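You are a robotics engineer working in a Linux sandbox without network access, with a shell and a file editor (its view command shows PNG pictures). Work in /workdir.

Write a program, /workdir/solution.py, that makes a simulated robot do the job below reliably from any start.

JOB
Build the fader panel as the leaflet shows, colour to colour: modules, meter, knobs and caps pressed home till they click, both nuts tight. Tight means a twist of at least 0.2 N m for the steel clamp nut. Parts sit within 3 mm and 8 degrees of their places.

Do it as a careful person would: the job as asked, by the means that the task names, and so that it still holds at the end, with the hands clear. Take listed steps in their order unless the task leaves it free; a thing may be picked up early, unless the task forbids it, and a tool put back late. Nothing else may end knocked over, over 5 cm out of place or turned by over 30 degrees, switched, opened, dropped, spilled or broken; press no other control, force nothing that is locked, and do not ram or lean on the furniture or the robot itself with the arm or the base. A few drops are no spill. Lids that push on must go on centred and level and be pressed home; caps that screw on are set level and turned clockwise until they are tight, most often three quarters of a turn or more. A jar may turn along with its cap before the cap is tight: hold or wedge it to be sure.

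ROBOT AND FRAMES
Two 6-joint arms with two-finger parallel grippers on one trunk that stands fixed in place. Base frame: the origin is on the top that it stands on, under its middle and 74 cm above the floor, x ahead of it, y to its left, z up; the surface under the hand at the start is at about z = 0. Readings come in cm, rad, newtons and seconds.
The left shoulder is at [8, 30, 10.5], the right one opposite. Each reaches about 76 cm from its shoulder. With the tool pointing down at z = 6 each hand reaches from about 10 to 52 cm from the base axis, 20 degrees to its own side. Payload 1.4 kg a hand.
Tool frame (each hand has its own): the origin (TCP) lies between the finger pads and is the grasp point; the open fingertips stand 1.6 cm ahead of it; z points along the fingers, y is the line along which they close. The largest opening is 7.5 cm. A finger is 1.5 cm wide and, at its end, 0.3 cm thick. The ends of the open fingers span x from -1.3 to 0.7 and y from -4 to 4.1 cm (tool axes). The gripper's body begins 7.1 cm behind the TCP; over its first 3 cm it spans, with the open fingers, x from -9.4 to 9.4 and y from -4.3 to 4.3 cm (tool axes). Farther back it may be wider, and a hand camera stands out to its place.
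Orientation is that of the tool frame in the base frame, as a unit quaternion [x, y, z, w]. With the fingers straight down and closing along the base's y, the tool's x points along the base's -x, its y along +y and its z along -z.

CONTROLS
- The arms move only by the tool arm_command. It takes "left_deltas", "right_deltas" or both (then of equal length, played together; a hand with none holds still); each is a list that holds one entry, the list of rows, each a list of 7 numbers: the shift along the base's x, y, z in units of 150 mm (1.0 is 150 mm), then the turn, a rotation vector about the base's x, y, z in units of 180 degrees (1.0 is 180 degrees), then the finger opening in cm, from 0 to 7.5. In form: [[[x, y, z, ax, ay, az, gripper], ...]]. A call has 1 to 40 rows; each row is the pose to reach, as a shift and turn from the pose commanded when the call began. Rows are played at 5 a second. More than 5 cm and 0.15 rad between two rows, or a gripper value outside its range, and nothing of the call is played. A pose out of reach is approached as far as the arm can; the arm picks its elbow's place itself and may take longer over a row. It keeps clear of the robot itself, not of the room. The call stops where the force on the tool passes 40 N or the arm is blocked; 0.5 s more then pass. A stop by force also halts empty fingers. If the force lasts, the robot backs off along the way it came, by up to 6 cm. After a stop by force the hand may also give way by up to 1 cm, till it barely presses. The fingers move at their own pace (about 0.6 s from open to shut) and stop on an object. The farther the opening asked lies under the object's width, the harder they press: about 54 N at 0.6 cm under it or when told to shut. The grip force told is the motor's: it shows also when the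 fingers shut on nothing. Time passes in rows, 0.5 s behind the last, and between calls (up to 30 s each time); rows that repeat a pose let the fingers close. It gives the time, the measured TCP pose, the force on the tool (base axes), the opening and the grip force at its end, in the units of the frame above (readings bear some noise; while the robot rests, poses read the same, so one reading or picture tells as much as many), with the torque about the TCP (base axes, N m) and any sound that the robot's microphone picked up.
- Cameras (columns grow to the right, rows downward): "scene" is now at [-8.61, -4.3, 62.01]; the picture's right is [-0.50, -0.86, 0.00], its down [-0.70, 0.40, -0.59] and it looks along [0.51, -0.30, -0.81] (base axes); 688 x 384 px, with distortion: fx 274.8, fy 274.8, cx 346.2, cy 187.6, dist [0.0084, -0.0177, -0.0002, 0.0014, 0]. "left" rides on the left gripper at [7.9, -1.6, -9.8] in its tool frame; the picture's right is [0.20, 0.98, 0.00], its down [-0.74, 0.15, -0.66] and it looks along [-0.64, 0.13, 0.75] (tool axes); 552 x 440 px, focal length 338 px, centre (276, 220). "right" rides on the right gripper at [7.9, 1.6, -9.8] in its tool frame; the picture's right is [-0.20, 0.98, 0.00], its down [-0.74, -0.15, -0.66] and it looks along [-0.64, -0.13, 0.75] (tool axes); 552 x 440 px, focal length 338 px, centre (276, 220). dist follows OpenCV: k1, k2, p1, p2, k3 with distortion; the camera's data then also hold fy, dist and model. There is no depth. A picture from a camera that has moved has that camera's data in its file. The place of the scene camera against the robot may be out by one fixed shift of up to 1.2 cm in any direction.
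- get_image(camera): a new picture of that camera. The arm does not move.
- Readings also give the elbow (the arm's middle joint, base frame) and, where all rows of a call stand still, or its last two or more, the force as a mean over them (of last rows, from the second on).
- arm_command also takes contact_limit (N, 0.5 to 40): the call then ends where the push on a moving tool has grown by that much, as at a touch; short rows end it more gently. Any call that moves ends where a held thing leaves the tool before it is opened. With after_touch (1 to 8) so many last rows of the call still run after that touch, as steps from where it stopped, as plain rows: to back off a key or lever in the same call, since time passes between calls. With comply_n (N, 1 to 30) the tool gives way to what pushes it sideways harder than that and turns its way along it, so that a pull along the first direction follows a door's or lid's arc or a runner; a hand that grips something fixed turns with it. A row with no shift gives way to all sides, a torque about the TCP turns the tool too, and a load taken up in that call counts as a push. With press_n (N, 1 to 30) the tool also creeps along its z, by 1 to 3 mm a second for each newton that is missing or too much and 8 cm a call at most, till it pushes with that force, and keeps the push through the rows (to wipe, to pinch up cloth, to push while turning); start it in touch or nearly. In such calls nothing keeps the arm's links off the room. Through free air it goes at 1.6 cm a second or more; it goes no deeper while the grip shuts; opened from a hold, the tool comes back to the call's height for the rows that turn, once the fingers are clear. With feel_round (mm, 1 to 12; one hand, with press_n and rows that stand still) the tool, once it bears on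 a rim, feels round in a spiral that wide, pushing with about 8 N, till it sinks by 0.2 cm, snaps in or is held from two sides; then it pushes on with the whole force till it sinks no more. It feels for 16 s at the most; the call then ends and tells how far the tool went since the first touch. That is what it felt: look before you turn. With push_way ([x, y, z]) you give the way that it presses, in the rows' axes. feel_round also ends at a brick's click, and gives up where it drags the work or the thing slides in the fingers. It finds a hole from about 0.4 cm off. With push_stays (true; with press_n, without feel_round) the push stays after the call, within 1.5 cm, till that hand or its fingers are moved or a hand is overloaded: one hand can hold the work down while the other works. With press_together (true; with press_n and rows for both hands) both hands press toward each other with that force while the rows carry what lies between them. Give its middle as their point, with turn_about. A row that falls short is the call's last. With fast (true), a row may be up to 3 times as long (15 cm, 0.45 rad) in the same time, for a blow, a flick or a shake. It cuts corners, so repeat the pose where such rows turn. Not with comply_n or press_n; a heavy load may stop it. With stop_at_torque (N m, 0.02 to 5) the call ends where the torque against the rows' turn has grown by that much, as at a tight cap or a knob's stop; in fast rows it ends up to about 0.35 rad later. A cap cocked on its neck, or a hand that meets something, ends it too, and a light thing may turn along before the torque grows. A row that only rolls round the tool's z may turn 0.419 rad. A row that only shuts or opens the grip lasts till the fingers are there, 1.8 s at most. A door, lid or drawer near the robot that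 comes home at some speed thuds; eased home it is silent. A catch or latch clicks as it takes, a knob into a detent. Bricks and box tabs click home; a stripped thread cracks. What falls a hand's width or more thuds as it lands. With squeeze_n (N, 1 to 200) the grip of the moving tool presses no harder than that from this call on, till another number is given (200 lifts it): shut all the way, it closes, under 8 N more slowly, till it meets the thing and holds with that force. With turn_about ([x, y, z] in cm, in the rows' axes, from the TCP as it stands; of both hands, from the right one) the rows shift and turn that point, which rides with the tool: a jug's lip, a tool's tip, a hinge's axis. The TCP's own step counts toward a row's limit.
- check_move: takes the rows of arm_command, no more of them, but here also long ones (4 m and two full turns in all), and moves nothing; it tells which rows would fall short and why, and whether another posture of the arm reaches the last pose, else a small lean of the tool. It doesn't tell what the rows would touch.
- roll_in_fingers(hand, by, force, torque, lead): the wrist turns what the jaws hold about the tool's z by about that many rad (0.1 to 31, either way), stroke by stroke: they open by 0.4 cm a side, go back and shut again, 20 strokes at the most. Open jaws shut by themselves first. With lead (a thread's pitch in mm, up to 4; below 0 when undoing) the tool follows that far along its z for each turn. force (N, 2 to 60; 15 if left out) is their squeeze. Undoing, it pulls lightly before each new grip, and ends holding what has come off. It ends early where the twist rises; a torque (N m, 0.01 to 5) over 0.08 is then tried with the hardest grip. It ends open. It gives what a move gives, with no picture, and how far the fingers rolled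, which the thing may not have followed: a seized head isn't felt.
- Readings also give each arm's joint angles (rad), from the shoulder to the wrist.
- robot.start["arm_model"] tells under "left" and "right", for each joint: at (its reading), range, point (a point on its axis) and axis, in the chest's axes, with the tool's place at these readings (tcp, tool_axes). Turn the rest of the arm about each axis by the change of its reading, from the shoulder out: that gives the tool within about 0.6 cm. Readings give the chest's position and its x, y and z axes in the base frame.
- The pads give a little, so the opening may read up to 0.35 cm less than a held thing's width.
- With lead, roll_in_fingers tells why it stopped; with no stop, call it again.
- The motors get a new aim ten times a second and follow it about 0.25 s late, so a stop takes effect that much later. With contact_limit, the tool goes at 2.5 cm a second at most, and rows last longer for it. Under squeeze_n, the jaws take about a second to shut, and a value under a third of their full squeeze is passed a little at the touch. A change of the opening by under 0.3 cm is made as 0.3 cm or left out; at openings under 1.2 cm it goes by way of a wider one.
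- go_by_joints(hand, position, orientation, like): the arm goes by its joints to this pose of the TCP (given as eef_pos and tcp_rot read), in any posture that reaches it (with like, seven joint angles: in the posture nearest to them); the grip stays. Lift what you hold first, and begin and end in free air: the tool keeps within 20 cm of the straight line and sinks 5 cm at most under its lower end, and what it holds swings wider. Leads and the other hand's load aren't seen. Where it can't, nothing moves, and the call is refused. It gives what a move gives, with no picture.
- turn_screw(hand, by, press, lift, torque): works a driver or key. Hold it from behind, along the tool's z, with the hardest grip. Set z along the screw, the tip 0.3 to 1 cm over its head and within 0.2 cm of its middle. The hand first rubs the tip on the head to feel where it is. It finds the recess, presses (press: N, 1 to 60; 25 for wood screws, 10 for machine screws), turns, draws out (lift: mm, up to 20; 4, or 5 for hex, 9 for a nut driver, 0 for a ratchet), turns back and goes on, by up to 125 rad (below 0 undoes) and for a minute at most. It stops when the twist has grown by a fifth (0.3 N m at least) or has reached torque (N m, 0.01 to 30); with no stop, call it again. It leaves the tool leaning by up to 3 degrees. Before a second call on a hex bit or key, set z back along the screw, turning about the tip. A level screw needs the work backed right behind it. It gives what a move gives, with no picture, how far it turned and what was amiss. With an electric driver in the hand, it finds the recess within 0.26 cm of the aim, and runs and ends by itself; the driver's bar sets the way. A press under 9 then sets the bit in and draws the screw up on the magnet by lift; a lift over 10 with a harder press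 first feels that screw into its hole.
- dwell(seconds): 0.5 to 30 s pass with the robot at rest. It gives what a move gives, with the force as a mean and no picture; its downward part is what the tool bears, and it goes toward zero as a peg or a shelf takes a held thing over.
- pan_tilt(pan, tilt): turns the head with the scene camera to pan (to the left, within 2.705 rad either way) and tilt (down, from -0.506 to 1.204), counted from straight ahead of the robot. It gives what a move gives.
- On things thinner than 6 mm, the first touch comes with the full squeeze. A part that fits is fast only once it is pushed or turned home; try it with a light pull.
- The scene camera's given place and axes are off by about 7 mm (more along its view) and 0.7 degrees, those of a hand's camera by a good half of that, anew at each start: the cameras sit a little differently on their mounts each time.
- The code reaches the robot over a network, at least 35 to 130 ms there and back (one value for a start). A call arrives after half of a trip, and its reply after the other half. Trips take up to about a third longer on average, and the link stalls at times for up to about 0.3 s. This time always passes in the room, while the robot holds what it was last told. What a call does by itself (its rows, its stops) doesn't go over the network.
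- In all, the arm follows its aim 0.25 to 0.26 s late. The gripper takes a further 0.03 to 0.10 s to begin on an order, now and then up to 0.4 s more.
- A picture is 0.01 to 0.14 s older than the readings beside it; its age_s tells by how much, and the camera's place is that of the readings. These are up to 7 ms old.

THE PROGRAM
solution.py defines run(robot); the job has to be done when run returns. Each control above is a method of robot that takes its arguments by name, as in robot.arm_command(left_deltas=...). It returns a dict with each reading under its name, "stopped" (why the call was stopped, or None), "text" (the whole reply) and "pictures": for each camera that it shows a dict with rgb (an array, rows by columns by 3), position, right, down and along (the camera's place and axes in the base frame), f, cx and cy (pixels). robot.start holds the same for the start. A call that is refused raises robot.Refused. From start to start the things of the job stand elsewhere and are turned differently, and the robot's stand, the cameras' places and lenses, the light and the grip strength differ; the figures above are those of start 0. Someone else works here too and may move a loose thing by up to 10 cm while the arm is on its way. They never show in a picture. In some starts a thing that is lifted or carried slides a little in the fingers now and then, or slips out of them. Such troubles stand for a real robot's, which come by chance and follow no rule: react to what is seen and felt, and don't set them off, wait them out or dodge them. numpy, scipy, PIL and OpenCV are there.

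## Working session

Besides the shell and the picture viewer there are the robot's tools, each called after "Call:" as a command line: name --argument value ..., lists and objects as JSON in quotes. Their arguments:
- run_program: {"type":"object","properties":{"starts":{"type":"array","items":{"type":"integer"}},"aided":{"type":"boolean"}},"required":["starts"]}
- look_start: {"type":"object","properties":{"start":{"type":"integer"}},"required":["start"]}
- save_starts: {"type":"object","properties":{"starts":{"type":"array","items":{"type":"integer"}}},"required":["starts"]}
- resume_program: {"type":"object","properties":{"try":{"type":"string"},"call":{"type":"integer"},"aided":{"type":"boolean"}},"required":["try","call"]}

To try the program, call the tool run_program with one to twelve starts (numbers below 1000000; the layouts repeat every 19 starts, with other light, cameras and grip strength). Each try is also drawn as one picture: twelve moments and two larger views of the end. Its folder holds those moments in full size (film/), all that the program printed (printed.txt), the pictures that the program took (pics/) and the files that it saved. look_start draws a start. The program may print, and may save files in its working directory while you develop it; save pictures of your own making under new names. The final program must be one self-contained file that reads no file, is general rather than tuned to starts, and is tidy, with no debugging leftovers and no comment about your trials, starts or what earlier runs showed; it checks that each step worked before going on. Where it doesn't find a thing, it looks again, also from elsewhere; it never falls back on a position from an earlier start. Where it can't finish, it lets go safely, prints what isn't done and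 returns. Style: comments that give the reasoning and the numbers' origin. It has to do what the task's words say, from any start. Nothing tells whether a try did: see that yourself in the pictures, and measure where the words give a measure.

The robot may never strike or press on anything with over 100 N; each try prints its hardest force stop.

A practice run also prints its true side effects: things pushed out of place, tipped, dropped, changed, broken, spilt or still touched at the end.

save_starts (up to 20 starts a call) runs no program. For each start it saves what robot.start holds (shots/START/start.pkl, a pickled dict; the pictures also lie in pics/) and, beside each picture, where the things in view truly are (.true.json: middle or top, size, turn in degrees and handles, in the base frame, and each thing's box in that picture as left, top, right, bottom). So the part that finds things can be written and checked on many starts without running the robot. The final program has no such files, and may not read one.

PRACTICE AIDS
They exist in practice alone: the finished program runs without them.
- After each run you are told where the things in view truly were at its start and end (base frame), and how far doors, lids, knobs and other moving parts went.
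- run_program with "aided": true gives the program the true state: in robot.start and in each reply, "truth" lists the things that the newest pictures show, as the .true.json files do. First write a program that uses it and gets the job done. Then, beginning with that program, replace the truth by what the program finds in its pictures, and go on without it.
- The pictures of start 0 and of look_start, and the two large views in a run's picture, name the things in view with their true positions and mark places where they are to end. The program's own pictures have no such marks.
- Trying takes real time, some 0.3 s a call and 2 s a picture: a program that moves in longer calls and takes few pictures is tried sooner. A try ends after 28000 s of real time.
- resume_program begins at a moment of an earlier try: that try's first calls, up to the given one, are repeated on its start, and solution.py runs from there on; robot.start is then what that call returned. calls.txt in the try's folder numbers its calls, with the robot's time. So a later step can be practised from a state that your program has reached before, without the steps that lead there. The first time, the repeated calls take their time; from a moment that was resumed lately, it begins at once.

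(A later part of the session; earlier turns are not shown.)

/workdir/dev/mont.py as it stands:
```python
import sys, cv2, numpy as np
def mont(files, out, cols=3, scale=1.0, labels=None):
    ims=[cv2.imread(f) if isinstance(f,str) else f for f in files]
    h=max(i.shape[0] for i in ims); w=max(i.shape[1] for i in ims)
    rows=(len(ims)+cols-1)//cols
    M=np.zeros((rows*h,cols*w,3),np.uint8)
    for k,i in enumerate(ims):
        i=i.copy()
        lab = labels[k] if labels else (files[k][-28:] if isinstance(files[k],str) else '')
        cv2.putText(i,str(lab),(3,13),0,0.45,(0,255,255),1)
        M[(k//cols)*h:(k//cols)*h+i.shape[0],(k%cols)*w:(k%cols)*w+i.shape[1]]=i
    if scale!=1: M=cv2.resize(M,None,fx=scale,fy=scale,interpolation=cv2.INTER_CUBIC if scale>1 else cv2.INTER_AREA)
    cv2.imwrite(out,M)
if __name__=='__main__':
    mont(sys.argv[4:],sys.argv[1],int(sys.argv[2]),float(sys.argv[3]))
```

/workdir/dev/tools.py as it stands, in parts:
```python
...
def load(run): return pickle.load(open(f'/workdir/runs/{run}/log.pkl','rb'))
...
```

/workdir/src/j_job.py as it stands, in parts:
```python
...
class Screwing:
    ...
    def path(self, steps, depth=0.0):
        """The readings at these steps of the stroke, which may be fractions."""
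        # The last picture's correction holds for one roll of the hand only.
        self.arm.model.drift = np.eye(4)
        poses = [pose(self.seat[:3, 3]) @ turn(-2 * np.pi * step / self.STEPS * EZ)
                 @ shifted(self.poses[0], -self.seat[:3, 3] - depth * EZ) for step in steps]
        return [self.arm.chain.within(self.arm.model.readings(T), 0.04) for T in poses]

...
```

```bash
cd /workdir; cat dev/drive.py; cat dev/v.py; sed -n 280,295p runs/029_start2/calls.txt | cut -c1-250
```

```text
import sys; sys.path[:0]=['/workdir/dev','/workdir/src']
from j_job import *
import base, pickle, traceback, json, copyreg, os
np.set_printoptions(precision=2,suppress=True,linewidth=200,legacy='1.25')
def extra(r): return [l for l in r['text'].split('\n') if not l.startswith(('left_','right_','left joints','right joints','chest','head ','time','stops so far','stopped in'))]
KINDS={k.name:k for k in (MODULE,METER,BAR,NUT,KNOB,FADER,KEY)}
class P(pickle.Pickler):
    def persistent_id(s,o):
        if isinstance(o,Kind): return ('kind',o.name)
        if isinstance(o,Rec): return ('robot',)
        if isinstance(o,Picture): return ('pic',o.camera)
        if isinstance(o,(Shape,Fit)): return ('none',)
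class U(pickle.Unpickler):
    def find_class(s,m,n): return super().find_class('j_job' if m=='i_job' else m,n)
    def persistent_load(s,p): return KINDS[p[1]] if p[0]=='kind' else s.robot if p[0]=='robot' else None
def load_snap(path,R=None):
    u=U(open(path,'rb')); u.robot=R; job=u.load(); B=job.bench; B.frame=CONSOLE.moved(B.console)
    for t in B.things: t.shape=t.kind.shapes[t.colour]; t.views=[]
    for t in B.things:
        if t.seated and t.kind is not NUT: t.pose[2,3]=t.kind.seat
    B.built=Shape.joined([CONSOLE]+[t.shape.moved(inverse(B.console)@t.pose) for t in B.things if t.seated])
    for a in job.arms:
        if a.load: a.load.thing.shape=a.load.thing.kind.shapes[a.load.thing.colour]
    if not hasattr(job,'done'):
        job.farther={}; job.nuts=[]; job.tight=False; job.done=set()
        for a in job.arms: a.clicks=0; del a.model.sightings[12:]
        for st in STEPS:
            for p in st:
                if any(t.seated and t.kind is p[0] and t.colour==p[1] for t in B.things): job.done.add(p)
    return job
class Rec:
    def __init__(s,robot,n=0): s.r=robot; s.start=robot.start; s.Refused=robot.Refused; s.n=n; s.truth={}; s.t=0; base.REC=s
    def snapshot(s,job,name):
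        keep=[a.reply for a in job.arms]
        for a in job.arms: a.reply={k:v for k,v in a.reply.items() if k!='pictures'}
        with open(f'snap_{s.n}.pkl','wb') as f: P(f).dump(job)
        say('=====',name,'cpu',round(time.process_time()))
    def __getattr__(s,name):
        f=getattr(s.r,name)
        def g(**kw):
            s.n+=1; r=f(**kw); s.t=r.get('time_s',s.t)
            for t in r.get('truth') or []: s.truth[t['name']]=t
            if name not in('get_image','check_move') and (extra(r) or r['stopped']): say('   !',name,r['stopped'],extra(r))
            return r
        return g
_look=Scout.look
def look(self,arm,*a,**k):
    p=_look(self,arm,*a,**k)
    with open('looks.pkl','ab') as f: pickle.dump(dict(n=self.robot.n,hand=arm.hand,camera=p.camera,mount=arm.model.mount,opening=arm.opening,anchored=p.anchored,console=self.bench.console,q=arm.q,force=arm.force,
        load=arm.load and (arm.load.thing.kind.name,arm.load.thing.colour,arm.load.hold,arm.load.usual),things=[(t.kind.name,t.colour,t.pose,t.seated,t.doubt) for t in self.bench.things]),f)
    return p
Scout.look=look
_cmd=Arm.command
def command(self,aims,free=True,**o):
    rec=dict(n=self.robot.n,hand=self.hand,aim0=self.aim.copy(),q0=self.q.copy(),side0=self.side.copy(),aims=np.array(aims),free=free,known=self.aim_known,leads=self.leads.copy(),t0=self.robot.t,o=o)
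    r=_cmd(self,aims,free,**o); rec.update(q1=self.q.copy(),t1=self.robot.t,force=self.force,tau=self.chain.weight_torque(self.q),stopped=r['stopped'])
    with open('moves.pkl','ab') as f: pickle.dump(rec,f)
    return r
Arm.command=command
def run(robot):
    R=Rec(robot)
    if robot.start['time_s']<1: job=Job(R)
    else:
        run,n,*rest=open('/workdir/dev/resume.txt').read().split(); R.n=int(n); job=load_snap(f'/workdir/runs/{run}/snap_{n}.pkl',R)
        if rest:
            import importlib; Job.work=importlib.import_module(rest[0]).experiment
    try:
        try: job.work()
        except Trouble as t: say('STOPPED',t,traceback.format_exc()); print('STOPPED',t)
        job.withdraw()
        say('UNDONE',job.undone(),'cpu',round(time.process_time())); print('UNDONE',job.undone())
    except Exception: say(traceback.format_exc()); print(traceback.format_exc()[-600:])
"""v.py RUN n1,n2,.. [half scale cols] [o]  -> view/a.png ; crops round the TCP, turned upright; o = overlay"""
import sys,glob,json,pickle; sys.path[:0]=['/workdir/dev','/workdir/src']
from j_job import *
from mont import mont
from tools import draw
KINDS={k.name:k for k in (MODULE,METER,BAR,NUT,KNOB,FADER,KEY)}
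def looks(run):
    out={}
    with open(f'/workdir/runs/{run}/looks.pkl','rb') as f:
        while True:
            try: l=pickle.load(f); out[l['n']]=l
            except EOFError: return out
@functools.lru_cache(None)
def files(run):
    ns=[int(l.split()[0]) for l in open(f'/workdir/runs/{run}/calls.txt') if 'get_image' in l]
    fs=sorted((f for f in glob.glob(f'/workdir/runs/{run}/pics/*.png') if '/000_' not in f),key=lambda f:int(f.split('/')[-1].split('_')[0]))
    return dict(zip(ns[::-1],fs[::-1]))
def picture(run,n,l=None):
    f=files(run)[n]; d=json.load(open(f[:-4]+'.json')); d['rgb']=cv2.imread(f)[...,::-1]
    p=Picture(d,f[:-4].split('_')[-1])
    if l: p.camera=l['camera']; p.blockers=[s.moved(inverse(l['mount'])) for s in gripper_solids(l['opening'])]
    return p
if __name__=='__main__':
    run=sys.argv[1]; ns=[int(v) for v in sys.argv[2].split(',')]; h,s,cols=(int(sys.argv[3]),float(sys.argv[4]),int(sys.argv[5])) if len(sys.argv)>5 else (0,1,3)
    ov=sys.argv[-1]=='o'; L=looks(run); ims=[]
    for n in ns:
        l=L.get(n); p=picture(run,n,l); im=p.rgb[...,::-1]; im=np.clip((im/max(120,np.percentile(im,99)))**.7*255,0,255).astype(np.uint8)
        im=cv2.resize(im,None,fx=s,fy=s,interpolation=cv2.INTER_CUBIC)
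        if ov and l:
            if l['load']: draw(p,KINDS[l['load'][0]].shapes[l['load'][1]],inverse(l['mount'])@l['load'][2],im,s=s)
            for k,c,T,seated,d in l['things']:
                if not seated: draw(p,KINDS[k].shapes[c],inverse(p.camera)@T,im,s=s,col=(255,0,255))
        if h: H=int(h*s); u,v=int(276*s),int(200*s); im=im[v-H:v+H,u-H:u+H]
        ims.append(cv2.rotate(im,cv2.ROTATE_180) if p.name!='scene' else im)
    mont(ims,'/workdir/view/a.png',cols,1,ns)
280 309.8 s arm_command
281 309.9 s get_image
282 310.7 s go_by_joints
283 311.7 s arm_command
284 313.2 s arm_command
285 313.3 s get_image
286 315.6 s arm_command
287 316.8 s arm_command
288 316.9 s get_image
289 317.8 s arm_command
290 318.6 s arm_command
291 321.8 s arm_command
292 322.6 s go_by_joints
293 323.9 s arm_command
294 325.2 s arm_command
295 326.7 s arm_command
```

```bash
cd /workdir; python dev/v.py 029_start2 285,288,297 0 1 3; cat > dev/t_m.py <<'E'
import sys,pickle; sys.path[:0]=['/workdir/dev','/workdir/src']
import numpy as np
np.set_printoptions(precision=3,suppress=True,linewidth=200)
run,a,b=sys.argv[1],int(sys.argv[2]),int(sys.argv[3])
with open(f'/workdir/runs/{run}/moves.pkl','rb') as f:
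    while True:
        try: m=pickle.load(f)
        except EOFError: break
        if a<=m['n']<=b: print(m['n'],m['hand'],len(m['aims']),'aim',m['aims'][-1],'q1',m['q1'],'lead',m['aims'][-1]-m['q1'],m['force'],m['stopped'],m['o'])
E
python dev/t_m.py 029_start2 282 300
```

```text
282 left 1 aim [0.707 0.749 0.964 1.381 1.51  1.711] q1 [0.707 0.75  0.969 1.382 1.508 1.71 ] lead [-0.    -0.001 -0.005 -0.001  0.002  0.001] [-2.7   2.27 -1.7 ] None {}
283 left 4 aim [0.707 0.799 0.78  1.5   1.507 1.711] q1 [0.707 0.778 0.792 1.492 1.508 1.71 ] lead [-0.     0.021 -0.012  0.008 -0.001  0.001] [-3.9  3.3 -0.7] None {}
285 left 4 aim [0.811 0.855 0.624 1.471 1.799 1.436] q1 [0.808 0.887 0.625 1.459 1.789 1.424] lead [ 0.003 -0.032 -0.001  0.012  0.01   0.012] [ 4.2 -3.6  1. ] None {}
286 left 3 aim [0.807 0.805 0.811 1.434 1.768 1.409] q1 [0.806 0.812 0.78  1.388 1.778 1.421] lead [ 0.001 -0.007  0.031  0.046 -0.01  -0.012] [ 4.9 -5.1  5.2] None {}
288 left 1 aim [0.805 0.81  0.856 1.438 1.778 1.422] q1 [0.806 0.792 0.819 1.363 1.78  1.422] lead [-0.001  0.018  0.037  0.075 -0.002 -0.   ] [ 5.2 -5.5  7.9] None {}
289 left 1 aim [0.805 0.79  0.896 1.415 1.78  1.423] q1 [0.806 0.775 0.848 1.339 1.78  1.424] lead [-0.001  0.015  0.048  0.076 -0.    -0.001] [ 4.8 -5.2  8.9] None {}
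290 left 1 aim [0.805 0.79  0.896 1.415 1.78  1.423] q1 [0.805 0.766 0.867 1.398 1.791 1.426] lead [ 0.     0.024  0.029  0.017 -0.011 -0.003] [ 2.65 -2.53  5.99] None {'squeeze_n': 12}
292 left 1 aim [0.804 0.764 0.869 1.402 1.791 1.427] q1 [0.803 0.764 0.859 1.4   1.787 1.431] lead [ 0.001 -0.     0.01   0.002  0.004 -0.004] [-0.21  0.15  0.51] None {}
293 left 4 aim [0.802 0.845 0.619 1.51  1.787 1.432] q1 [0.803 0.817 0.644 1.491 1.787 1.431] lead [-0.001  0.028 -0.025  0.019 -0.     0.001] [-3.9  5.2 -1.8] None {}
294 left 4 aim [0.811 0.854 0.641 1.471 1.772 1.436] q1 [0.805 0.881 0.637 1.461 1.78  1.424] lead [ 0.006 -0.027  0.004  0.01  -0.008  0.012] [ 4.1 -4.1  1.4] None {}
295 left 3 aim [0.812 0.807 0.821 1.433 1.798 1.41 ] q1 [0.808 0.801 0.798 1.375 1.782 1.422] lead [ 0.004  0.006  0.023  0.058  0.016 -0.012] [ 4.6 -4.5  5.4] None {}
297 left 1 aim [0.808 0.8   0.883 1.432 1.784 1.422] q1 [0.806 0.777 0.845 1.344 1.78  1.426] lead [ 0.002  0.023  0.038  0.088  0.004 -0.004] [ 4.4 -4.7  8.5] None {}
298 left 1 aim [0.806 0.776 0.93  1.401 1.782 1.408] q1 [0.805 0.757 0.881 1.316 1.778 1.426] lead [ 0.001  0.019  0.049  0.085  0.004 -0.018] [ 4.3 -6.4  9.5] None {}
299 left 1 aim [0.806 0.776 0.93  1.401 1.782 1.408] q1 [0.805 0.744 0.906 1.368 1.789 1.415] lead [ 0.001  0.032  0.024  0.033 -0.007 -0.007] [ 2.44 -2.15  5.62] None {'squeeze_n': 12}
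```

View /workdir/view/a.png

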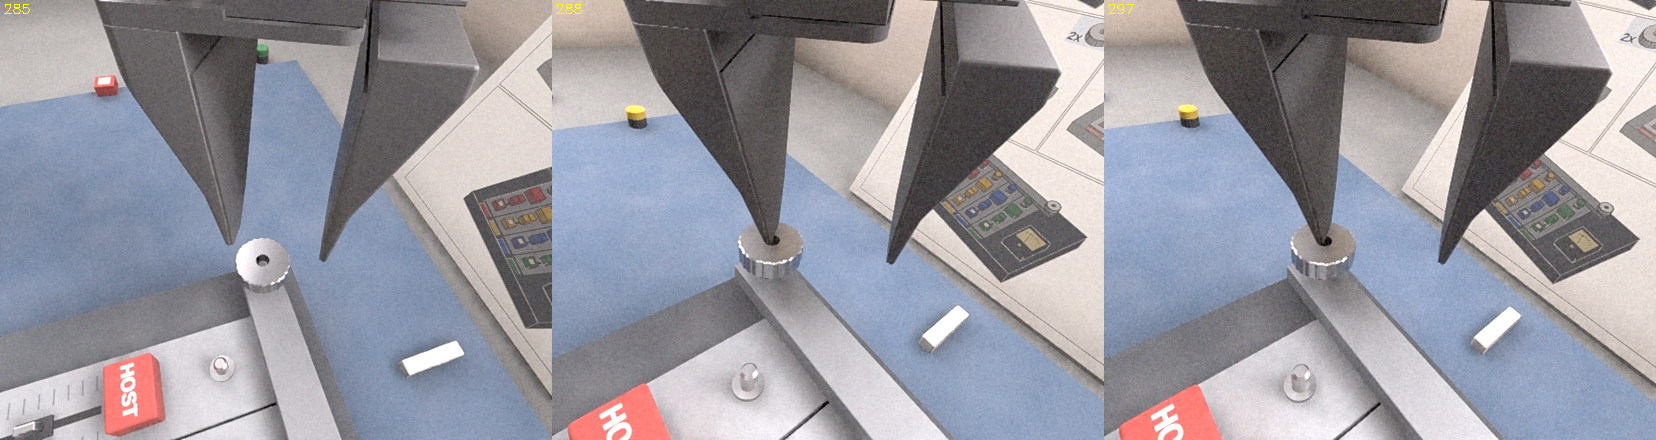

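```bash
cd /workdir; awk '$1>=560 && $1<=880' runs/029_start1/dev.txt | cut -c1-200 | head -30; echo; awk '$1>=2051 && $1<=2110' runs/029_start1/dev.txt | cut -c1-200 | head -60
```

```text
561 708s  at pick [ 0.08 -0.02 -0.06] [ 1.8  0.5 -2.6]
562 709s  gripped 1.47 1.6
564 710s    look left free 0.0 0 load 0.88 [ 0.17 -0.04  0.96] [-0.05 -1.19  0.04]
566 716s    look left 0.68 825 1.6 [-0.03 -0.02 -0.05] [ 0.1  -0.01 -0.11] load 0.86 [ 0.17 -0.04  0.96] [-0.08 -0.85  0.05]
566 716s   aim 3.6 1.12 [-0.17 -0.13] [1.02 1.15 0.15]
571 719s    look left 0.69 797 2.4 [-0.06 -0.03 -0.1 ] [ 0.17  0.01 -0.1 ] load 0.86 [ 0.14 -0.03  0.99] [-0.04 -1.69  0.04]
571 719s   aim 5.1 0.12 [-0.19  0.24] [ 1.24  0.33 -0.28]
576 723s    look left 0.67 789 2.5 [-0.03 -0.05 -0.09] [ 0.11 -0.03 -0.12] load 0.94 [ 0.13 -0.04  0.98] [-0.14 -2.48  0.07]
576 723s   aim 1.2 0.03 [-0.05  0.06] [ 0.48 -0.51 -0.39]
581 726s    look left 0.67 802 1.7 [-0.04 -0.04 -0.07] [ 0.07  0.02 -0.08] load 0.91 [ 0.12 -0.04  0.97] [-0.13 -4.41  0.08]
581 726s   aim 1.1 0.42 [ 0.03 -0.06] [-1.07 -1.92 -0.4 ]
583 728s    look left 0.67 791 0.3 [0.02 0.04 0.06] [ 0.06 -0.08  0.07] load 0.91 [ 0.11 -0.04  0.98] [-0.12 -4.54  0.07]
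583 728s  ## dip knob [-0.04  0.02  0.07] 0.07 [-1.06 -2.01 -0.38] [0.3 0.2 1.4] 0.0
584 729s    ! arm_command None ['heard: snap']
585 729s    look left 0.65 760 1.0 [ 0.05 -0.1   0.31] [-0.38 -0.3   0.12] load 0.92 [ 0.16 -0.04  0.91] [-0.08 -4.64  0.05]
585 729s  ## firm knob [-0.1   0.07 -0.71] -0.71 [-0.49 -1.57 -0.4 ] [-3.5  3.2  8.1]
587 730s    look left 0.64 765 0.8 [-0.03 -0.01  0.19] [ 0.36 -0.43  0.22] load 0.92 [ 0.16 -0.05  0.91] [-0.07 -4.68  0.05]
587 730s  ## home knob left [-0.12  0.09  0.21] 0.21 [-0.08 -1.92 -0.29] cam [-0.    0.08 -0.24] 0.0
591 734s    look left 0.72 870 1.7 [-0.08 -0.04  0.01] [-0.05  0.01 -0.06]
591 734s  confirm yellow knob 0.98 56 [-0.03  0.01  0.07] [-0.32 -0.57 -0.03]
591 734s ===== blue knob cpu 39
605 734s  plan blue knob [ 15.71 -23.76   0.76] 0 0.25 False ('right', True, 2.1, 0, 2.3)
608 744s    look right 0.82 320 1.2 [ 0.04 -0.01  0.02] [ 0.03 -0.09 -0.04]
643 744s  plan blue knob [ 15.71 -23.76   0.76] 0 0.25 False ('right', True, 1.8, 0, 2.3)
645 749s    look right 0.82 319 2.7 [0.1  0.02 0.05] [ 0.01 -0.16  0.03]
680 749s  plan blue knob [ 15.71 -23.76   0.76] 0 0.25 False ('right', True, 1.8, 0, 2.3)
682 754s    look right 0.85 319 1.1 [ 0.02 -0.02 -0.  ] [-0.04 -0.01 -0.07]
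717 754s  plan blue knob [ 15.71 -23.76   0.76] 0 0.25 False ('right', True, 1.8, 0, 2.3)
719 759s    look right 0.83 310 0.8 [ 0.01 -0.02  0.02] [-0.02 -0.02  0.01]
754 759s  plan blue knob [ 15.71 -23.76   0.76] 0 0.25 False ('right', True, 1.8, 0, 2.3)

2051 944s    look right 0.83 317 0.8 [0.01 0.02 0.01] [ 0.02 -0.03  0.05]
2051 944s TROUBLE no sure way to take the blue knob
2051 944s ===== green knob cpu 70
2051 944s  plan green knob [43.66  9.62  1.76] 0 0.12 True ('right', True, 2.3, 18, 3.2)
2053 951s    look right free 0.83 33
2053 951s  plan green knob [43.38  9.66  1.78] 0 0.18 True ('right', True, 1.6, 12, 3.2)
2055 953s    look right free 0.89 25
2055 953s  plan green knob [43.38  9.66  1.78] 0 0.18 True ('right', True, 1.6, 12, 3.2)
2057 955s    look right free 0.88 29
2057 955s  plan green knob [43.38  9.66  1.78] 0 0.18 True ('right', True, 1.6, 12, 3.2)
2059 958s    look right free 0.89 24
2059 958s  plan green knob [43.38  9.66  1.78] 0 0.18 True ('right', True, 1.6, 12, 3.2)
2061 960s    look right free 0.88 25
2061 960s  plan green knob [43.38  9.66  1.78] 0 0.18 True ('right', True, 1.6, 12, 3.2)
2063 962s    look right free 0.88 24
2063 962s  plan green knob [43.38  9.66  1.78] 0 0.18 True ('right', True, 1.6, 12, 3.2)
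2065 964s    look right free 0.87 21
2065 964s  plan green knob [43.38  9.66  1.78] 0 0.18 True ('right', True, 1.6, 12, 3.2)
2067 966s    look right free 0.87 22
2067 966s TROUBLE no sure way to take the green knob
2067 966s  plan green knob [43.38  9.66  1.78] 0 0.18 True ('right', True, 1.6, 12, 3.2)
2069 968s    look right free 0.89 26
2069 968s  plan green knob [43.38  9.66  1.78] 0 0.18 True ('right', True, 1.6, 12, 3.2)
2071 970s    look right free 0.89 25
2071 970s  plan green knob [43.38  9.66  1.78] 0 0.18 True ('right', True, 1.6, 12, 3.2)
2073 972s    look right free 0.86 23
2073 972s  plan green knob [43.38  9.66  1.78] 0 0.18 True ('right', True, 1.6, 12, 3.2)
2075 974s    look right free 0.87 24
2075 974s  plan green knob [43.38  9.66  1.78] 0 0.18 True ('right', True, 1.6, 12, 3.2)
2077 976s    look right free 0.87 20
2077 976s  plan green knob [43.38  9.66  1.78] 0 0.18 True ('right', True, 1.6, 12, 3.2)
2079 979s    look right free 0.86 21
2079 979s  plan green knob [43.38  9.66  1.78] 0 0.18 True ('right', True, 1.6, 12, 3.2)
2081 981s    look right free 0.86 21
2081 981s  plan green knob [43.38  9.66  1.78] 0 0.18 True ('right', True, 1.6, 12, 3.2)
2083 984s    look right free 0.86 17
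2083 984s TROUBLE no sure way to take the green knob
2083 984s  plan green knob [43.38  9.66  1.78] 0 0.18 True ('right', True, 1.6, 12, 3.2)
2085 986s    look right free 0.86 21
2085 986s  plan green knob [43.38  9.66  1.78] 0 0.18 True ('right', True, 1.6, 12, 3.2)
2087 989s   fell short [ 0.   -0.05  0.11 -0.05 -0.    0.  ]
2090 992s    look right free 0.88 17
2090 992s  plan green knob [43.38  9.66  1.78] 0 0.18 True ('right', True, 1.6, 12, 3.2)
2093 995s    look right free 0.87 17
2093 995s  plan green knob [43.38  9.66  1.78] 0 0.18 True ('right', True, 1.6, 12, 3.2)
2095 998s    look right free 0.87 23
2095 998s  plan green knob [43.38  9.66  1.78] 0 0.18 True ('right', True, 1.6, 12, 3.2)
2097 1000s    look right free 0.88 23
2097 1000s  plan green knob [43.38  9.66  1.78] 0 0.18 True ('right', True, 1.6, 12, 3.2)
2100 1003s    look right free 0.86 20
2100 1003s  plan green knob [43.38  9.66  1.78] 0 0.18 True ('right', True, 1.6, 12, 3.2)
2101 1005s   fell short [ 0.   -0.05  0.12 -0.04 -0.   -0.  ]
2104 1008s    look right free 0.87 21
2104 1008s  plan green knob [43.38  9.66  1.78] 0 0.18 True ('right', True, 1.6, 12, 3.2)
2106 1010s    look right free 0.89 25
2106 1010s TROUBLE no sure way to take the green knob
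2106 1010s  plan green knob [43.38  9.66  1.78] 0 0.18 True ('right', True, 1.6, 12, 3.2)
2108 1013s    look right free 0.87 18
2108 1013s  plan green knob [43.38  9.66  1.78] 0 0.18 True ('right', True, 1.6, 12, 3.2)
2110 1016s    look right free 0.88 23
```

```bash
cd /workdir; cat src/f_find.py
```

```text
from e_space import *

# ---------------------------------------------------------------------------
# Finding the parts in pictures.
# ---------------------------------------------------------------------------

# Hue as (log R/G, log B/G) less that of the grey table, measured on the parts.
HUES = {"red": (0.93, -0.05), "yellow": (0.21, -1.09), "green": (-0.61, -0.43), "blue": (-0.39, 0.55)}
BOARD_HUE = np.array([-0.17, 0.22])
# The share of each hue that other things have too: the board's wooden edge and its blue top.
DULL = {"red": 0.15, "yellow": 0.3, "green": 0.1, "blue": 0.4}
BLOCKS = 1.8  # the bar is laid out on two little blocks
LEVELS = (0.0, MAT, BLOCKS, DECK, PANEL)  # on which things come to lie


class Thing:
    """A part and where it is. doubt (about 0 to 1) tells how badly pictures and model agreed."""

    def __init__(self, kind, colour, T, flat=True):
        self.kind, self.colour, self.pose, self.flat = kind, colour, T, flat
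        self.level = min(LEVELS, key=lambda z: abs(z - apply(T, kind.corners)[:, 2].min()))
        self.shape = kind.shapes[colour]
        self.doubt, self.seated = 0.0, False
        self.views = []

    def __str__(self):
        return f"{self.colour} {self.kind.name}" if self.colour else self.kind.name

    @property
    def middle(self):
        return apply(self.pose, self.kind.middle)

    @property
    def solids(self):
        return [solid.moved(self.pose) for solid in self.shape.solids]

    def copy(self):
        other = Thing(self.kind, self.colour, self.pose, self.flat)
        other.level = self.level
        return other

    def rested(self):
        """The pose without the little tilt and lift that a fit leaves."""
        up, T = self.pose[2, :3], self.pose
        if self.flat and (self.kind.small or self.upright):
            exact = np.eye(3)[np.argmax(np.abs(up))] * np.sign(up)
            if self.kind.turns == 24 and abs(up[2]) < 0.7:
                exact = unit(up * (1, 1, 0))
            R = T[:3, :3] @ rotation(np.cross(exact, up))
            T = pose(self.middle - R @ self.kind.middle, R)
        lift = apply(T, self.kind.corners)[:, 2].min() - self.level
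        return shifted(T, -lift * EZ) if self.kind.small or abs(lift) < 0.35 else T

    @property
    def upright(self):
        return self.pose[2, 2] > 0.9

    @property
    def sure(self):
        """Which way a lying cap points shows only when it is seen from two sides."""
        if self.kind not in CAPS or self.upright and self.flat and self.doubt < 0.25:
            return True
        sights = [view.camera[:3, 3] - self.middle for view in self.views]
        sights = [sight for sight in sights if np.linalg.norm(sight) < 28]
        return any(angle_between(a, b) > 0.7 for a in sights for b in sights)


def chroma(rgb):
    logs = np.log(rgb + 4)
    return logs[..., ::2] - logs[..., 1:2]


def tint(picture, colour, window=np.s_[:, :]):
    """For each pixel, from 0 for the background to 1 for the colour of a part."""
    hue = np.array(HUES[colour], np.float32)
    c = (chroma(picture.soft[window]) - picture.cast.astype(np.float32)) / (hue @ hue)
    along, across = c @ hue, np.abs(c @ (hue[::-1] * np.float32((1, -1))))
    return np.clip((np.minimum(along, 3 * (along - 2 * across)) - DULL[colour]) / (0.85 - DULL[colour]), 0, 1)


def blobs(mask, least, most=np.inf):
    """(centre, area, outline) in pixels of the mask's patches, their holes filled."""
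    found = []
    for contour in cv2.findContours(mask.astype(np.uint8), cv2.RETR_CCOMP, cv2.CHAIN_APPROX_SIMPLE)[0]:
        area = -cv2.contourArea(contour, oriented=True)
        if area >= 0 and least <= area + 2 * np.sqrt(area) + 1 <= most:
            hull = cv2.convexHull(contour)
            m = cv2.moments(hull)
            centre = np.array([m["m10"], m["m01"]]) / m["m00"] if m["m00"] else hull[:, 0].mean(axis=0)
            found.append((centre, area + 2 * np.sqrt(area) + 1, hull[:, 0].astype(float)))
    return found


def spots(picture, sign, least, most):
    """Middles of compact patches of least to most cm2, lighter (sign 1) or darker than all round them."""
    grey, found = picture.soft.mean(axis=2), []
    for level in np.geomspace(max(8, grey.min()), grey.max(), 18)[1:-1]:
        for centre, area, hull in blobs(sign * grey > sign * level, 3 + 25 * least, 1000 * most):
            size = area * (np.linalg.norm(picture.on_level(centre, 2) - picture.camera[:3, 3]) / picture.focal[0]) ** 2
            if least < size < most and np.ptp(hull, axis=0).max() < 2.2 * np.sqrt(area):
                found.append(centre)
    # A true spot stands out at more than one level.
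    kept = []
    for centre in found:
        near = [c for c in found if np.abs(c - centre).max() < 3]
        if len(near) > 1 and not any(np.abs(c - centre).max() < 4 for c in kept):
            kept.append(np.mean(near, axis=0))
    return kept


def agreement(picture, shape, poses):
    """A quick, rough measure of how well each of many poses puts the shape on edges."""
    some = np.flatnonzero(shape.face1.any(axis=1))
    some = some[np.unique(np.linspace(0, len(some) - 1, 150).astype(int))]
    T = inverse(picture.camera) @ poses
    R = T[:, :3, :3].transpose(0, 2, 1)
    point = shape.point[some] @ R + T[:, None, :3, 3]
    seen = np.minimum((shape.face1[some] @ R * point).sum(2), (shape.face2[some] @ R * point).sum(2)) < 0
    uv = picture.project(point)
    u, v = np.moveaxis(unit(picture.project(point + 0.01 * shape.along[some] @ R) - uv), 2, 0)
    cos, sin = np.moveaxis(picture.sample(uv, picture.edge_field), 2, 0)
    weight = seen * picture.inside(uv) * shape.weight[some]
    return (weight * (cos * (v * v - u * u) - sin * 2 * u * v - 0.2)).sum(1)


def misfit(picture, thing, T):
    """The area (cm2) in which the picture's colour belies that the thing is at T."""
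    centre = apply(T, thing.kind.mark)
    scale = apply(inverse(picture.camera), centre)[2] / picture.focal[0]
    low = np.maximum(picture.pixel(centre) - 1.9 / scale, 0).astype(int)
    high = np.maximum(picture.pixel(centre) + 1.9 / scale, low + 2).astype(int)
    window = np.s_[low[1]:high[1], low[0]:high[0]]
    seen, light = tint(picture, thing.colour, window), picture.soft[window].max(axis=2)
    if seen.size == 0 or seen.max() < 0.5:
        return 3.0
    eye = apply(inverse(T), picture.camera[:3, 3])[2]
    coats = sorted(thing.shape.paint, key=lambda coat: -abs(coat[0][:, 2].mean() - eye))
    canvas = np.zeros((3 * seen.shape[0], 3 * seen.shape[1]), np.uint8)
    for corners, coat in coats:
        hull = cv2.convexHull(np.rint((picture.pixel(apply(T, corners)) - low) * 48 + 16).astype(np.int32))
        cv2.fillConvexPoly(canvas, hull, 255 * (coat == thing.colour), cv2.LINE_8, 4)
    drawn = cv2.GaussianBlur(cv2.resize(canvas, seen.shape[::-1], interpolation=cv2.INTER_AREA) / 255, (0, 0), 1.1)
    # A face in shadow may lose its colour, and blur spreads the white of a mark.
    lit = np.clip(light / np.percentile(light[seen >= 0.5], 85), 0.3, 1) ** 2
    wrong = np.maximum(seen - drawn - 0.3, 0) + lit * np.maximum(drawn - cv2.dilate(seen, None) - 0.2, 0)
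    return float(wrong.sum() * scale ** 2 / 0.7)


def patches(picture, colour, known=()):
    """Blobs of a colour, less those of the known (corners, colour) pairs."""
    mask = (tint(picture, colour) > 0.5).astype(np.uint8)
    margin = 0.35 * np.array(list(itertools.product((-1, 1), repeat=3)))
    for corners, coat in known:
        local = apply(inverse(picture.camera), (corners[:, None] + margin).reshape(-1, 3))
        if coat == colour and local[:, 2].min() > 2:
            cv2.fillConvexPoly(mask, cv2.convexHull(picture.project(local).astype(np.int32)), 0)
    # The white line across a fader cap must not cut its blob in two.
    size = 2 * int(0.17 * picture.focal[0] / picture.camera[2, 3]) + 5
    mask = cv2.morphologyEx(cv2.morphologyEx(mask, cv2.MORPH_OPEN, np.ones((2, 2))), cv2.MORPH_CLOSE,
                            cv2.getStructuringElement(cv2.MORPH_ELLIPSE, (size, size)))
    return blobs(mask, 15)


def find_console(picture):
    """The console's pose from a picture of the scene camera, or None. Any blob may be one of its colour tabs."""
    picture.cast = np.median(chroma(picture.soft[picture.height // 3::4, ::4]), axis=(0, 1))
    turns, guesses = turned(np.eye(3), 120), []
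    for colour in COLOURS:
        for centre, _, _ in blobs(tint(picture, colour) > 0.4, 12, 400):
            poses = pose(picture.on_level(centre, DECK) - turns @ (-9.4, BAY_Y[colour], DECK), turns)
            score = agreement(picture, CONSOLE, poses)
            guesses.append((score.max(), poses[np.argmax(score)]))
    back, fits = inverse(picture.camera), []
    for _, T in sorted(guesses, key=lambda guess: -guess[0])[:6]:
        fits.append(Fit(picture, CONSOLE, back @ T, spread(back @ T, 0.7, np.array([0.7, 0.7, 2.5]) * DEG)))
    best = max(fits, key=lambda fit: fit.support * (fit.count > 100), default=None)
    if best is None or best.support < 0.4:
        return None
    T = picture.camera @ best.T
    return flat_pose(*picture.on_level(picture.pixel(apply(T, DECK * EZ)), DECK)[:2], 0, yaw_of(T))


class Bench:
    """The table with all that is known to be on it."""

    GRID = np.array([(x, y, 0) for x in np.arange(-33, 24, 2.5) for y in np.arange(-50, 52, 2.5)], float)
    AROUND = np.array([(0, 0, 0), EX, EY, -EX, -EY])
    TUMBLED = Rotation.random(700, random_state=0).as_matrix()

    def __init__(self, console):
        self.console, self.room = console, room_solids(console)
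        self.frame = CONSOLE.moved(console)
        self.things, self.leads, self.casts = [], [], {}
        self.built = CONSOLE  # with the parts that are home, in the console's frame
        self.blocks, self.last_seen = [], {}
        cells = apply(console, self.GRID)
        cells[:, 2] = self.ground(cells) + 1
        self.cells = cells[np.all([s.clearance(cells) > 0.5 for s in self.room[2:] + self.frame.solids], axis=0)]

    def solids(self, but=None):
        return self.frame.solids + self.blocks + [s for t in self.things if t is not but for s in t.solids]

    def seat(self, thing, T):
        """Notes that a thing is home, or with None that it isn't after all."""
        self.things = [t for t in self.things if t is not thing] + [thing] * (T is not None)
        thing.pose, thing.seated, thing.views = T, T is not None, []
        back = inverse(self.console)
        self.built = Shape.joined([CONSOLE] + [t.shape.moved(back @ t.pose) for t in self.things if t.seated])

    def ground(self, points):
        """The height of table or board under points."""
        x, y, _ = np.moveaxis(apply(inverse(self.console), points), -1, 0)
        return MAT * ((x > BOARD[0]) & (x < BOARD[1]) & (y > BOARD[2]) & (y < BOARD[3]))

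    def levels(self, picture, pixel, height):
        """The surfaces on which a thing may lie if this pixel shows a point that far above it."""
        found = [z for z in (0.0, MAT) if z in self.ground(picture.on_level(pixel, z + height) + 0.8 * self.AROUND)]
        for z in (DECK, PANEL):
            x, y, _ = apply(inverse(self.console), picture.on_level(pixel, z + height))
            if abs(x) < 10.5 and abs(y + 3) < 14.5:
                found.append(z)
        return found

    def balance(self, picture):
        """Takes the picture's colour cast from the bare table and board."""
        points = apply(self.console, self.GRID)
        points[:, 2] = self.ground(points)
        points = points[picture.shows(points + 0.3 * EZ, self.room[2:] + self.solids())]
        if len(points) > 12:
            hues = chroma(picture.sample(picture.pixel(points)[None])[0])
            self.casts[picture.name] = np.median(hues - np.outer(points[:, 2] / MAT, BOARD_HUE), axis=0)
        picture.cast = self.casts.get(picture.name, np.zeros(2))

    def screens(self, picture, but=None):
        """The known solids, in the camera's frame."""
        back = inverse(picture.camera)
        return [solid.moved(back) for solid in self.room[1:2] + self.solids(but)]

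    def judge(self, picture, thing, screens, shift=0.3, twist=8 * DEG):
        """Fits a thing to a picture, which sets its pose and doubt; False if too little of it is in view."""
        back, sight = inverse(picture.camera), thing.middle - picture.camera[:3, 3]
        distance, tilt = np.linalg.norm(sight), (0.5 if thing.flat else 12) * DEG
        height = max(0.12 if thing.flat else 0.2, 0.006 * distance)
        covariance = spread(back @ pose(thing.middle), (shift, shift, height), (tilt, tilt, twist))
        fit = Fit(picture, thing.shape, back @ thing.rested(), covariance, screens)
        if fit.count < max(15, 0.35 * len(Edges(picture, thing.shape, fit.T, anywhere=True))):
            return False
        thing.pose, thing.fit = thing.kind.plain(picture.camera @ fit.T), fit
        # Of two that fit alike, the more usual way of lying is to win.
        rarity = 0.2 if not thing.flat else 0 if thing.upright else 0.06 if thing.pose[2, 2] > -0.5 else 0.18
        thing.doubt = 1 - fit.support + 0.01 * fit.strain ** 2 + rarity
        if thing.kind in CAPS:
            thing.doubt += misfit(picture, thing, thing.pose) - 0.4 * (1 - fit.support)
        if distance > 22:
            # From afar, the level that it lies on tells more about its distance than its size does.
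            sunk = thing.pose[2, 3] - thing.rested()[2, 3]
            thing.pose = shifted(thing.pose, -sight * sunk / min(sight[2], -0.3 * distance))
        if thing.kind.small and thing.level <= MAT:
            thing.doubt += min(0.3, 0.5 * self.absurdity(thing))
        return True

    def absurdity(self, thing):
        """By how much (cm), beyond the usual error, a small part is in the board or lacks its support."""
        board = self.room[1]
        if thing.level == MAT:
            beyond = board.clearance(thing.middle * (1, 1, 0))
            return max(0.0, beyond - 0.2) + 0.3 * (not thing.flat)
        gap_ = board.clearance(apply(thing.pose, thing.shape.point)).min()
        return max(0.0, -gap_ - 0.2) + max(0.0, gap_ - 0.4) * (not thing.flat)

    def identify(self, picture, pixel, kinds, colour, screens):
        """Things, the likeliest first, whose mark the pixel may show: upright, lying or leaning."""
        found = []
        for stage, enough in enumerate((0.22, 0.3, 0)):
            for kind in kinds:
                steps = 48 if kind.small else 180
                groups = ([turned(np.eye(3), 1 if kind.turns == 24 else steps)],
                          [turned(R, steps) for R in kind.rests[1:]], [self.TUMBLED] * kind.small)[stage]
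                for turns in groups:
                    for T in self.guesses(picture, pixel, kind, colour, turns, 1 + (stage > 0)):
                        thing = Thing(kind, colour, T, flat=stage < 2)
                        if self.judge(picture, thing, screens, 0.2, (5 if kind.small else 2) * DEG):
                            found.append(thing)
            found.sort(key=lambda t: t.doubt)
            if found and found[0].doubt < enough:
                break
        return found

    def guesses(self, picture, pixel, kind, colour, turns, count):
        """The best few poses with one of these rotations, on each surface that may be meant."""
        heights = -((kind.corners - kind.mark) @ turns[:, 2].T).min(axis=0)
        # A blob's middle is not quite the mark.
        jitter = np.r_[[(0, 0, 0)], 0.3 * turned(np.eye(3), 6)[:, 0]][:7 if len(turns) < 100 else 1]
        for level in [BLOCKS] * (kind is BAR) + self.levels(picture, pixel, heights.mean()):
            origins = picture.on_level(pixel, level + heights) - turns @ kind.mark
            poses = pose(origins + jitter[:, None], turns).reshape(-1, 4, 4)
            score = agreement(picture, kind.shapes[colour], poses)
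            for _ in range(count):
                if score.max() > -np.inf:
                    best = poses[np.argmax(score)]
                    score[poses[:, :3, 2] @ best[:3, 2] > 0.8] = -np.inf
                    yield best

    # -- Keeping track --------------------------------------------------------

    def all_of(self, kind, colour=None):
        return sorted((t for t in self.things if t.kind is kind and t.colour == colour), key=lambda t: t.doubt)

    def forget(self, thing):
        self.things.remove(thing)
        self.last_seen[thing.kind, thing.colour] = thing.middle

    def loose(self):
        return [thing for thing in self.things if not thing.seated]

    def clear_view(self, picture, points, but=None, far=48):
        """Whether points on the table are near and in plain sight."""
        return (np.linalg.norm(points[0] - picture.camera[:3, 3]) < far
                and picture.shows(points, self.room[1:] + self.solids(but)).all())

    def notice(self, picture):
        """Brings what is known up to date with a picture."""
        self.balance(picture)
        self.leads = [lead for lead in self.leads if not self.clear_view(picture, lead[0] + 1.5 * self.AROUND, far=25)]
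        for thing in [t for t in self.things if not t.seated and t.kind not in CAPS]:
            self.check(picture, thing)
        for colour in COLOURS:
            if not self.all_of(MODULE, colour):
                self.seek(picture, [centre for centre, _, _ in patches(picture, colour, self.frame.paint)], MODULE, colour)
        if not self.all_of(METER):
            self.seek(picture, spots(picture, 1, 8, 35), METER)
        enough = self.all_of(BAR) and sum(nut.doubt < 0.25 for nut in self.all_of(NUT)) >= 2
        dots = [] if enough else spots(picture, -1, 0.08, 0.6)
        if not self.all_of(BAR):
            self.seek(picture, dots, BAR)
        for colour in COLOURS:
            self.notice_caps(picture, colour)
        self.seek(picture, dots, NUT)
        # Two things can't be in one place. A cap's colour is better proof than a nut's edges.
        kept = []
        for thing in sorted(self.things, key=lambda t: (t.kind.small, t.kind is NUT, picture not in t.views, t.doubt)):
            if thing.seated or not any(np.linalg.norm(thing.middle - t.middle) < (1.9 if thing.kind is NUT else 1.15)
                                       or min(s.clearance(thing.middle) for s in t.solids) < 0 for t in kept):
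                kept.append(thing)
        self.things = kept

    def check(self, picture, thing):
        """Follows a known thing, or forgets it if the picture shows that it is gone."""
        core = apply(thing.pose, (thing.kind.middle + thing.kind.mark) / 2)
        if np.linalg.norm(core - picture.camera[:3, 3]) > 42 or not picture.inside(picture.pixel(core), -60):
            return
        trial = thing.copy()
        if self.judge(picture, trial, self.screens(picture, thing), 0.35, (8 if thing.kind.small else 1.5) * DEG):
            if trial.doubt < 0.4:
                thing.pose, thing.doubt, thing.fit = trial.pose, trial.doubt, trial.fit
                thing.views = [picture]
            elif (thing.kind.small or trial.doubt > thing.kind.limit + 0.1) and self.clear_view(picture, core[None] + EZ, thing):
                self.forget(thing)

    def seek(self, picture, pixels, kind, colour=None):
        """Adds the things of a kind whose mark is at one of the pixels."""
        for pixel in pixels:
            point = picture.on_level(pixel, kind.mark[2])
            if not self.clear_view(picture, point[None] + 0.3 * EZ):
                continue
            found = self.identify(picture, pixel, [kind], colour, self.screens(picture))
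            if not found or found[0].doubt > kind.limit + 0.1:
                continue
            thing = found[0]
            near = np.linalg.norm(point - picture.camera[:3, 3]) < 25
            if thing.doubt > (kind.limit - 0.07 if near else 0.33):
                self.leads += [(thing.middle, colour or kind)] * (not near)
                continue
            thing.views = [picture]
            self.things.append(thing)
            if kind is not NUT:
                # Its markings may have been taken for small parts before.
                self.things = [t for t in self.things if t.seated or not t.kind.small or not t.views
                               or t.views[0].shows(t.middle[None], thing.solids)[0]]
                return

    def notice_caps(self, picture, colour):
        known = self.frame.paint + [(apply(t.pose, corners), coat) for t in self.things
                                    if t.seated or t.kind is MODULE for corners, coat in t.shape.paint]
        loose = [t for t in self.things if t.kind in CAPS and t.colour == colour and not t.seated]
        for centre, area, outline in patches(picture, colour, known):
            point = picture.on_level(centre, 1.5)
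            scale = apply(inverse(picture.camera), point)[2] / picture.focal[0]
            old = next((t for t in loose if np.linalg.norm(picture.pixel(t.middle) - centre) * scale < 1.3), None)
            if old:
                loose.remove(old)
            if not 0.3 < area * scale ** 2 < 16 or not picture.shows(point[None], self.room[2:], 0.3)[0]:
                continue
            rim = picture.on_level(outline + 3 * unit(outline - centre), 2.5)
            whole = picture.shows(rim, self.room[2:]).all() and scale * picture.focal[0] < 45
            if not (whole and self.weigh(picture, centre, colour, old)) and not old and scale * picture.focal[0] < 60:
                self.leads.append((point, colour))
        for thing in loose:
            if self.clear_view(picture, thing.middle + 0.7 * EZ + 0.8 * self.AROUND, thing, 40):
                self.forget(thing)

    def weigh(self, picture, pixel, colour, old):
        """Decides what cap a blob is, by this picture and the earlier ones of it."""
        screens = self.screens(picture, old)
        found, views = [], [picture]
        if old:
            trial = old.copy()
            if self.judge(picture, trial, screens, 0.35):
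                found = [trial]
                views += old.views[:2] if np.linalg.norm(trial.middle - old.middle) < 0.9 else []
        if not (found and old.sure and found[0].doubt < 0.25):
            found = sorted(found + self.identify(picture, pixel, CAPS, colour, screens), key=lambda t: t.doubt)[:5]
            for thing in found:
                doubts, weights = [thing.doubt], [np.linalg.norm(thing.middle - picture.camera[:3, 3]) ** -2]
                for view in views[1:]:
                    trial = thing.copy()
                    doubts.append(min(0.8, trial.doubt) if self.judge(view, trial, self.screens(view, old)) else 0.5)
                    weights.append(np.linalg.norm(thing.middle - view.camera[:3, 3]) ** -2)
                thing.doubt = np.average(doubts, weights=weights)
        best = min(found, key=lambda t: t.doubt, default=None)
        if best is None or best.doubt > best.kind.limit:
            return False
        if old:
            old.__dict__.update(best.__dict__)
        else:
            self.things.append(best)
        (old or best).views = views
        return True
```

```bash
cd /workdir; python dev/v.py 029_start1 608,645,2053,2055,2057,2090 0 1 3 o; python dev/t_m.py 029_start1 2051 2060
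```

```text
2051 right 7 aim [0.613 1.016 0.644 1.351 1.218 1.911] q1 [0.609 1.023 0.639 1.379 1.232 1.901] lead [ 0.004 -0.007  0.005 -0.028 -0.014  0.01 ] [2.5 1.4 0.3] None {}
2053 right 6 aim [0.649 1.168 0.323 1.499 1.336 1.938] q1 [0.644 1.122 0.4   1.454 1.325 1.932] lead [ 0.005  0.046 -0.077  0.045  0.011  0.006] [-2.8 -2.5 -1.7] None {}
2055 right 6 aim [0.65  1.172 0.319 1.503 1.338 1.936] q1 [0.644 1.141 0.351 1.482 1.325 1.925] lead [ 0.006  0.031 -0.032  0.021  0.013  0.011] [-3.4 -3.   0.2] None {}
2057 right 6 aim [0.65  1.176 0.315 1.505 1.34  1.938] q1 [0.644 1.171 0.305 1.503 1.326 1.927] lead [0.006 0.005 0.01  0.002 0.014 0.011] [-0.8 -1.2  0.5] None {}
2059 right 6 aim [0.651 1.172 0.315 1.501 1.341 1.939] q1 [0.646 1.138 0.368 1.466 1.332 1.93 ] lead [ 0.005  0.034 -0.053  0.035  0.009  0.009] [-2.5 -2.8 -0.8] None {}
```

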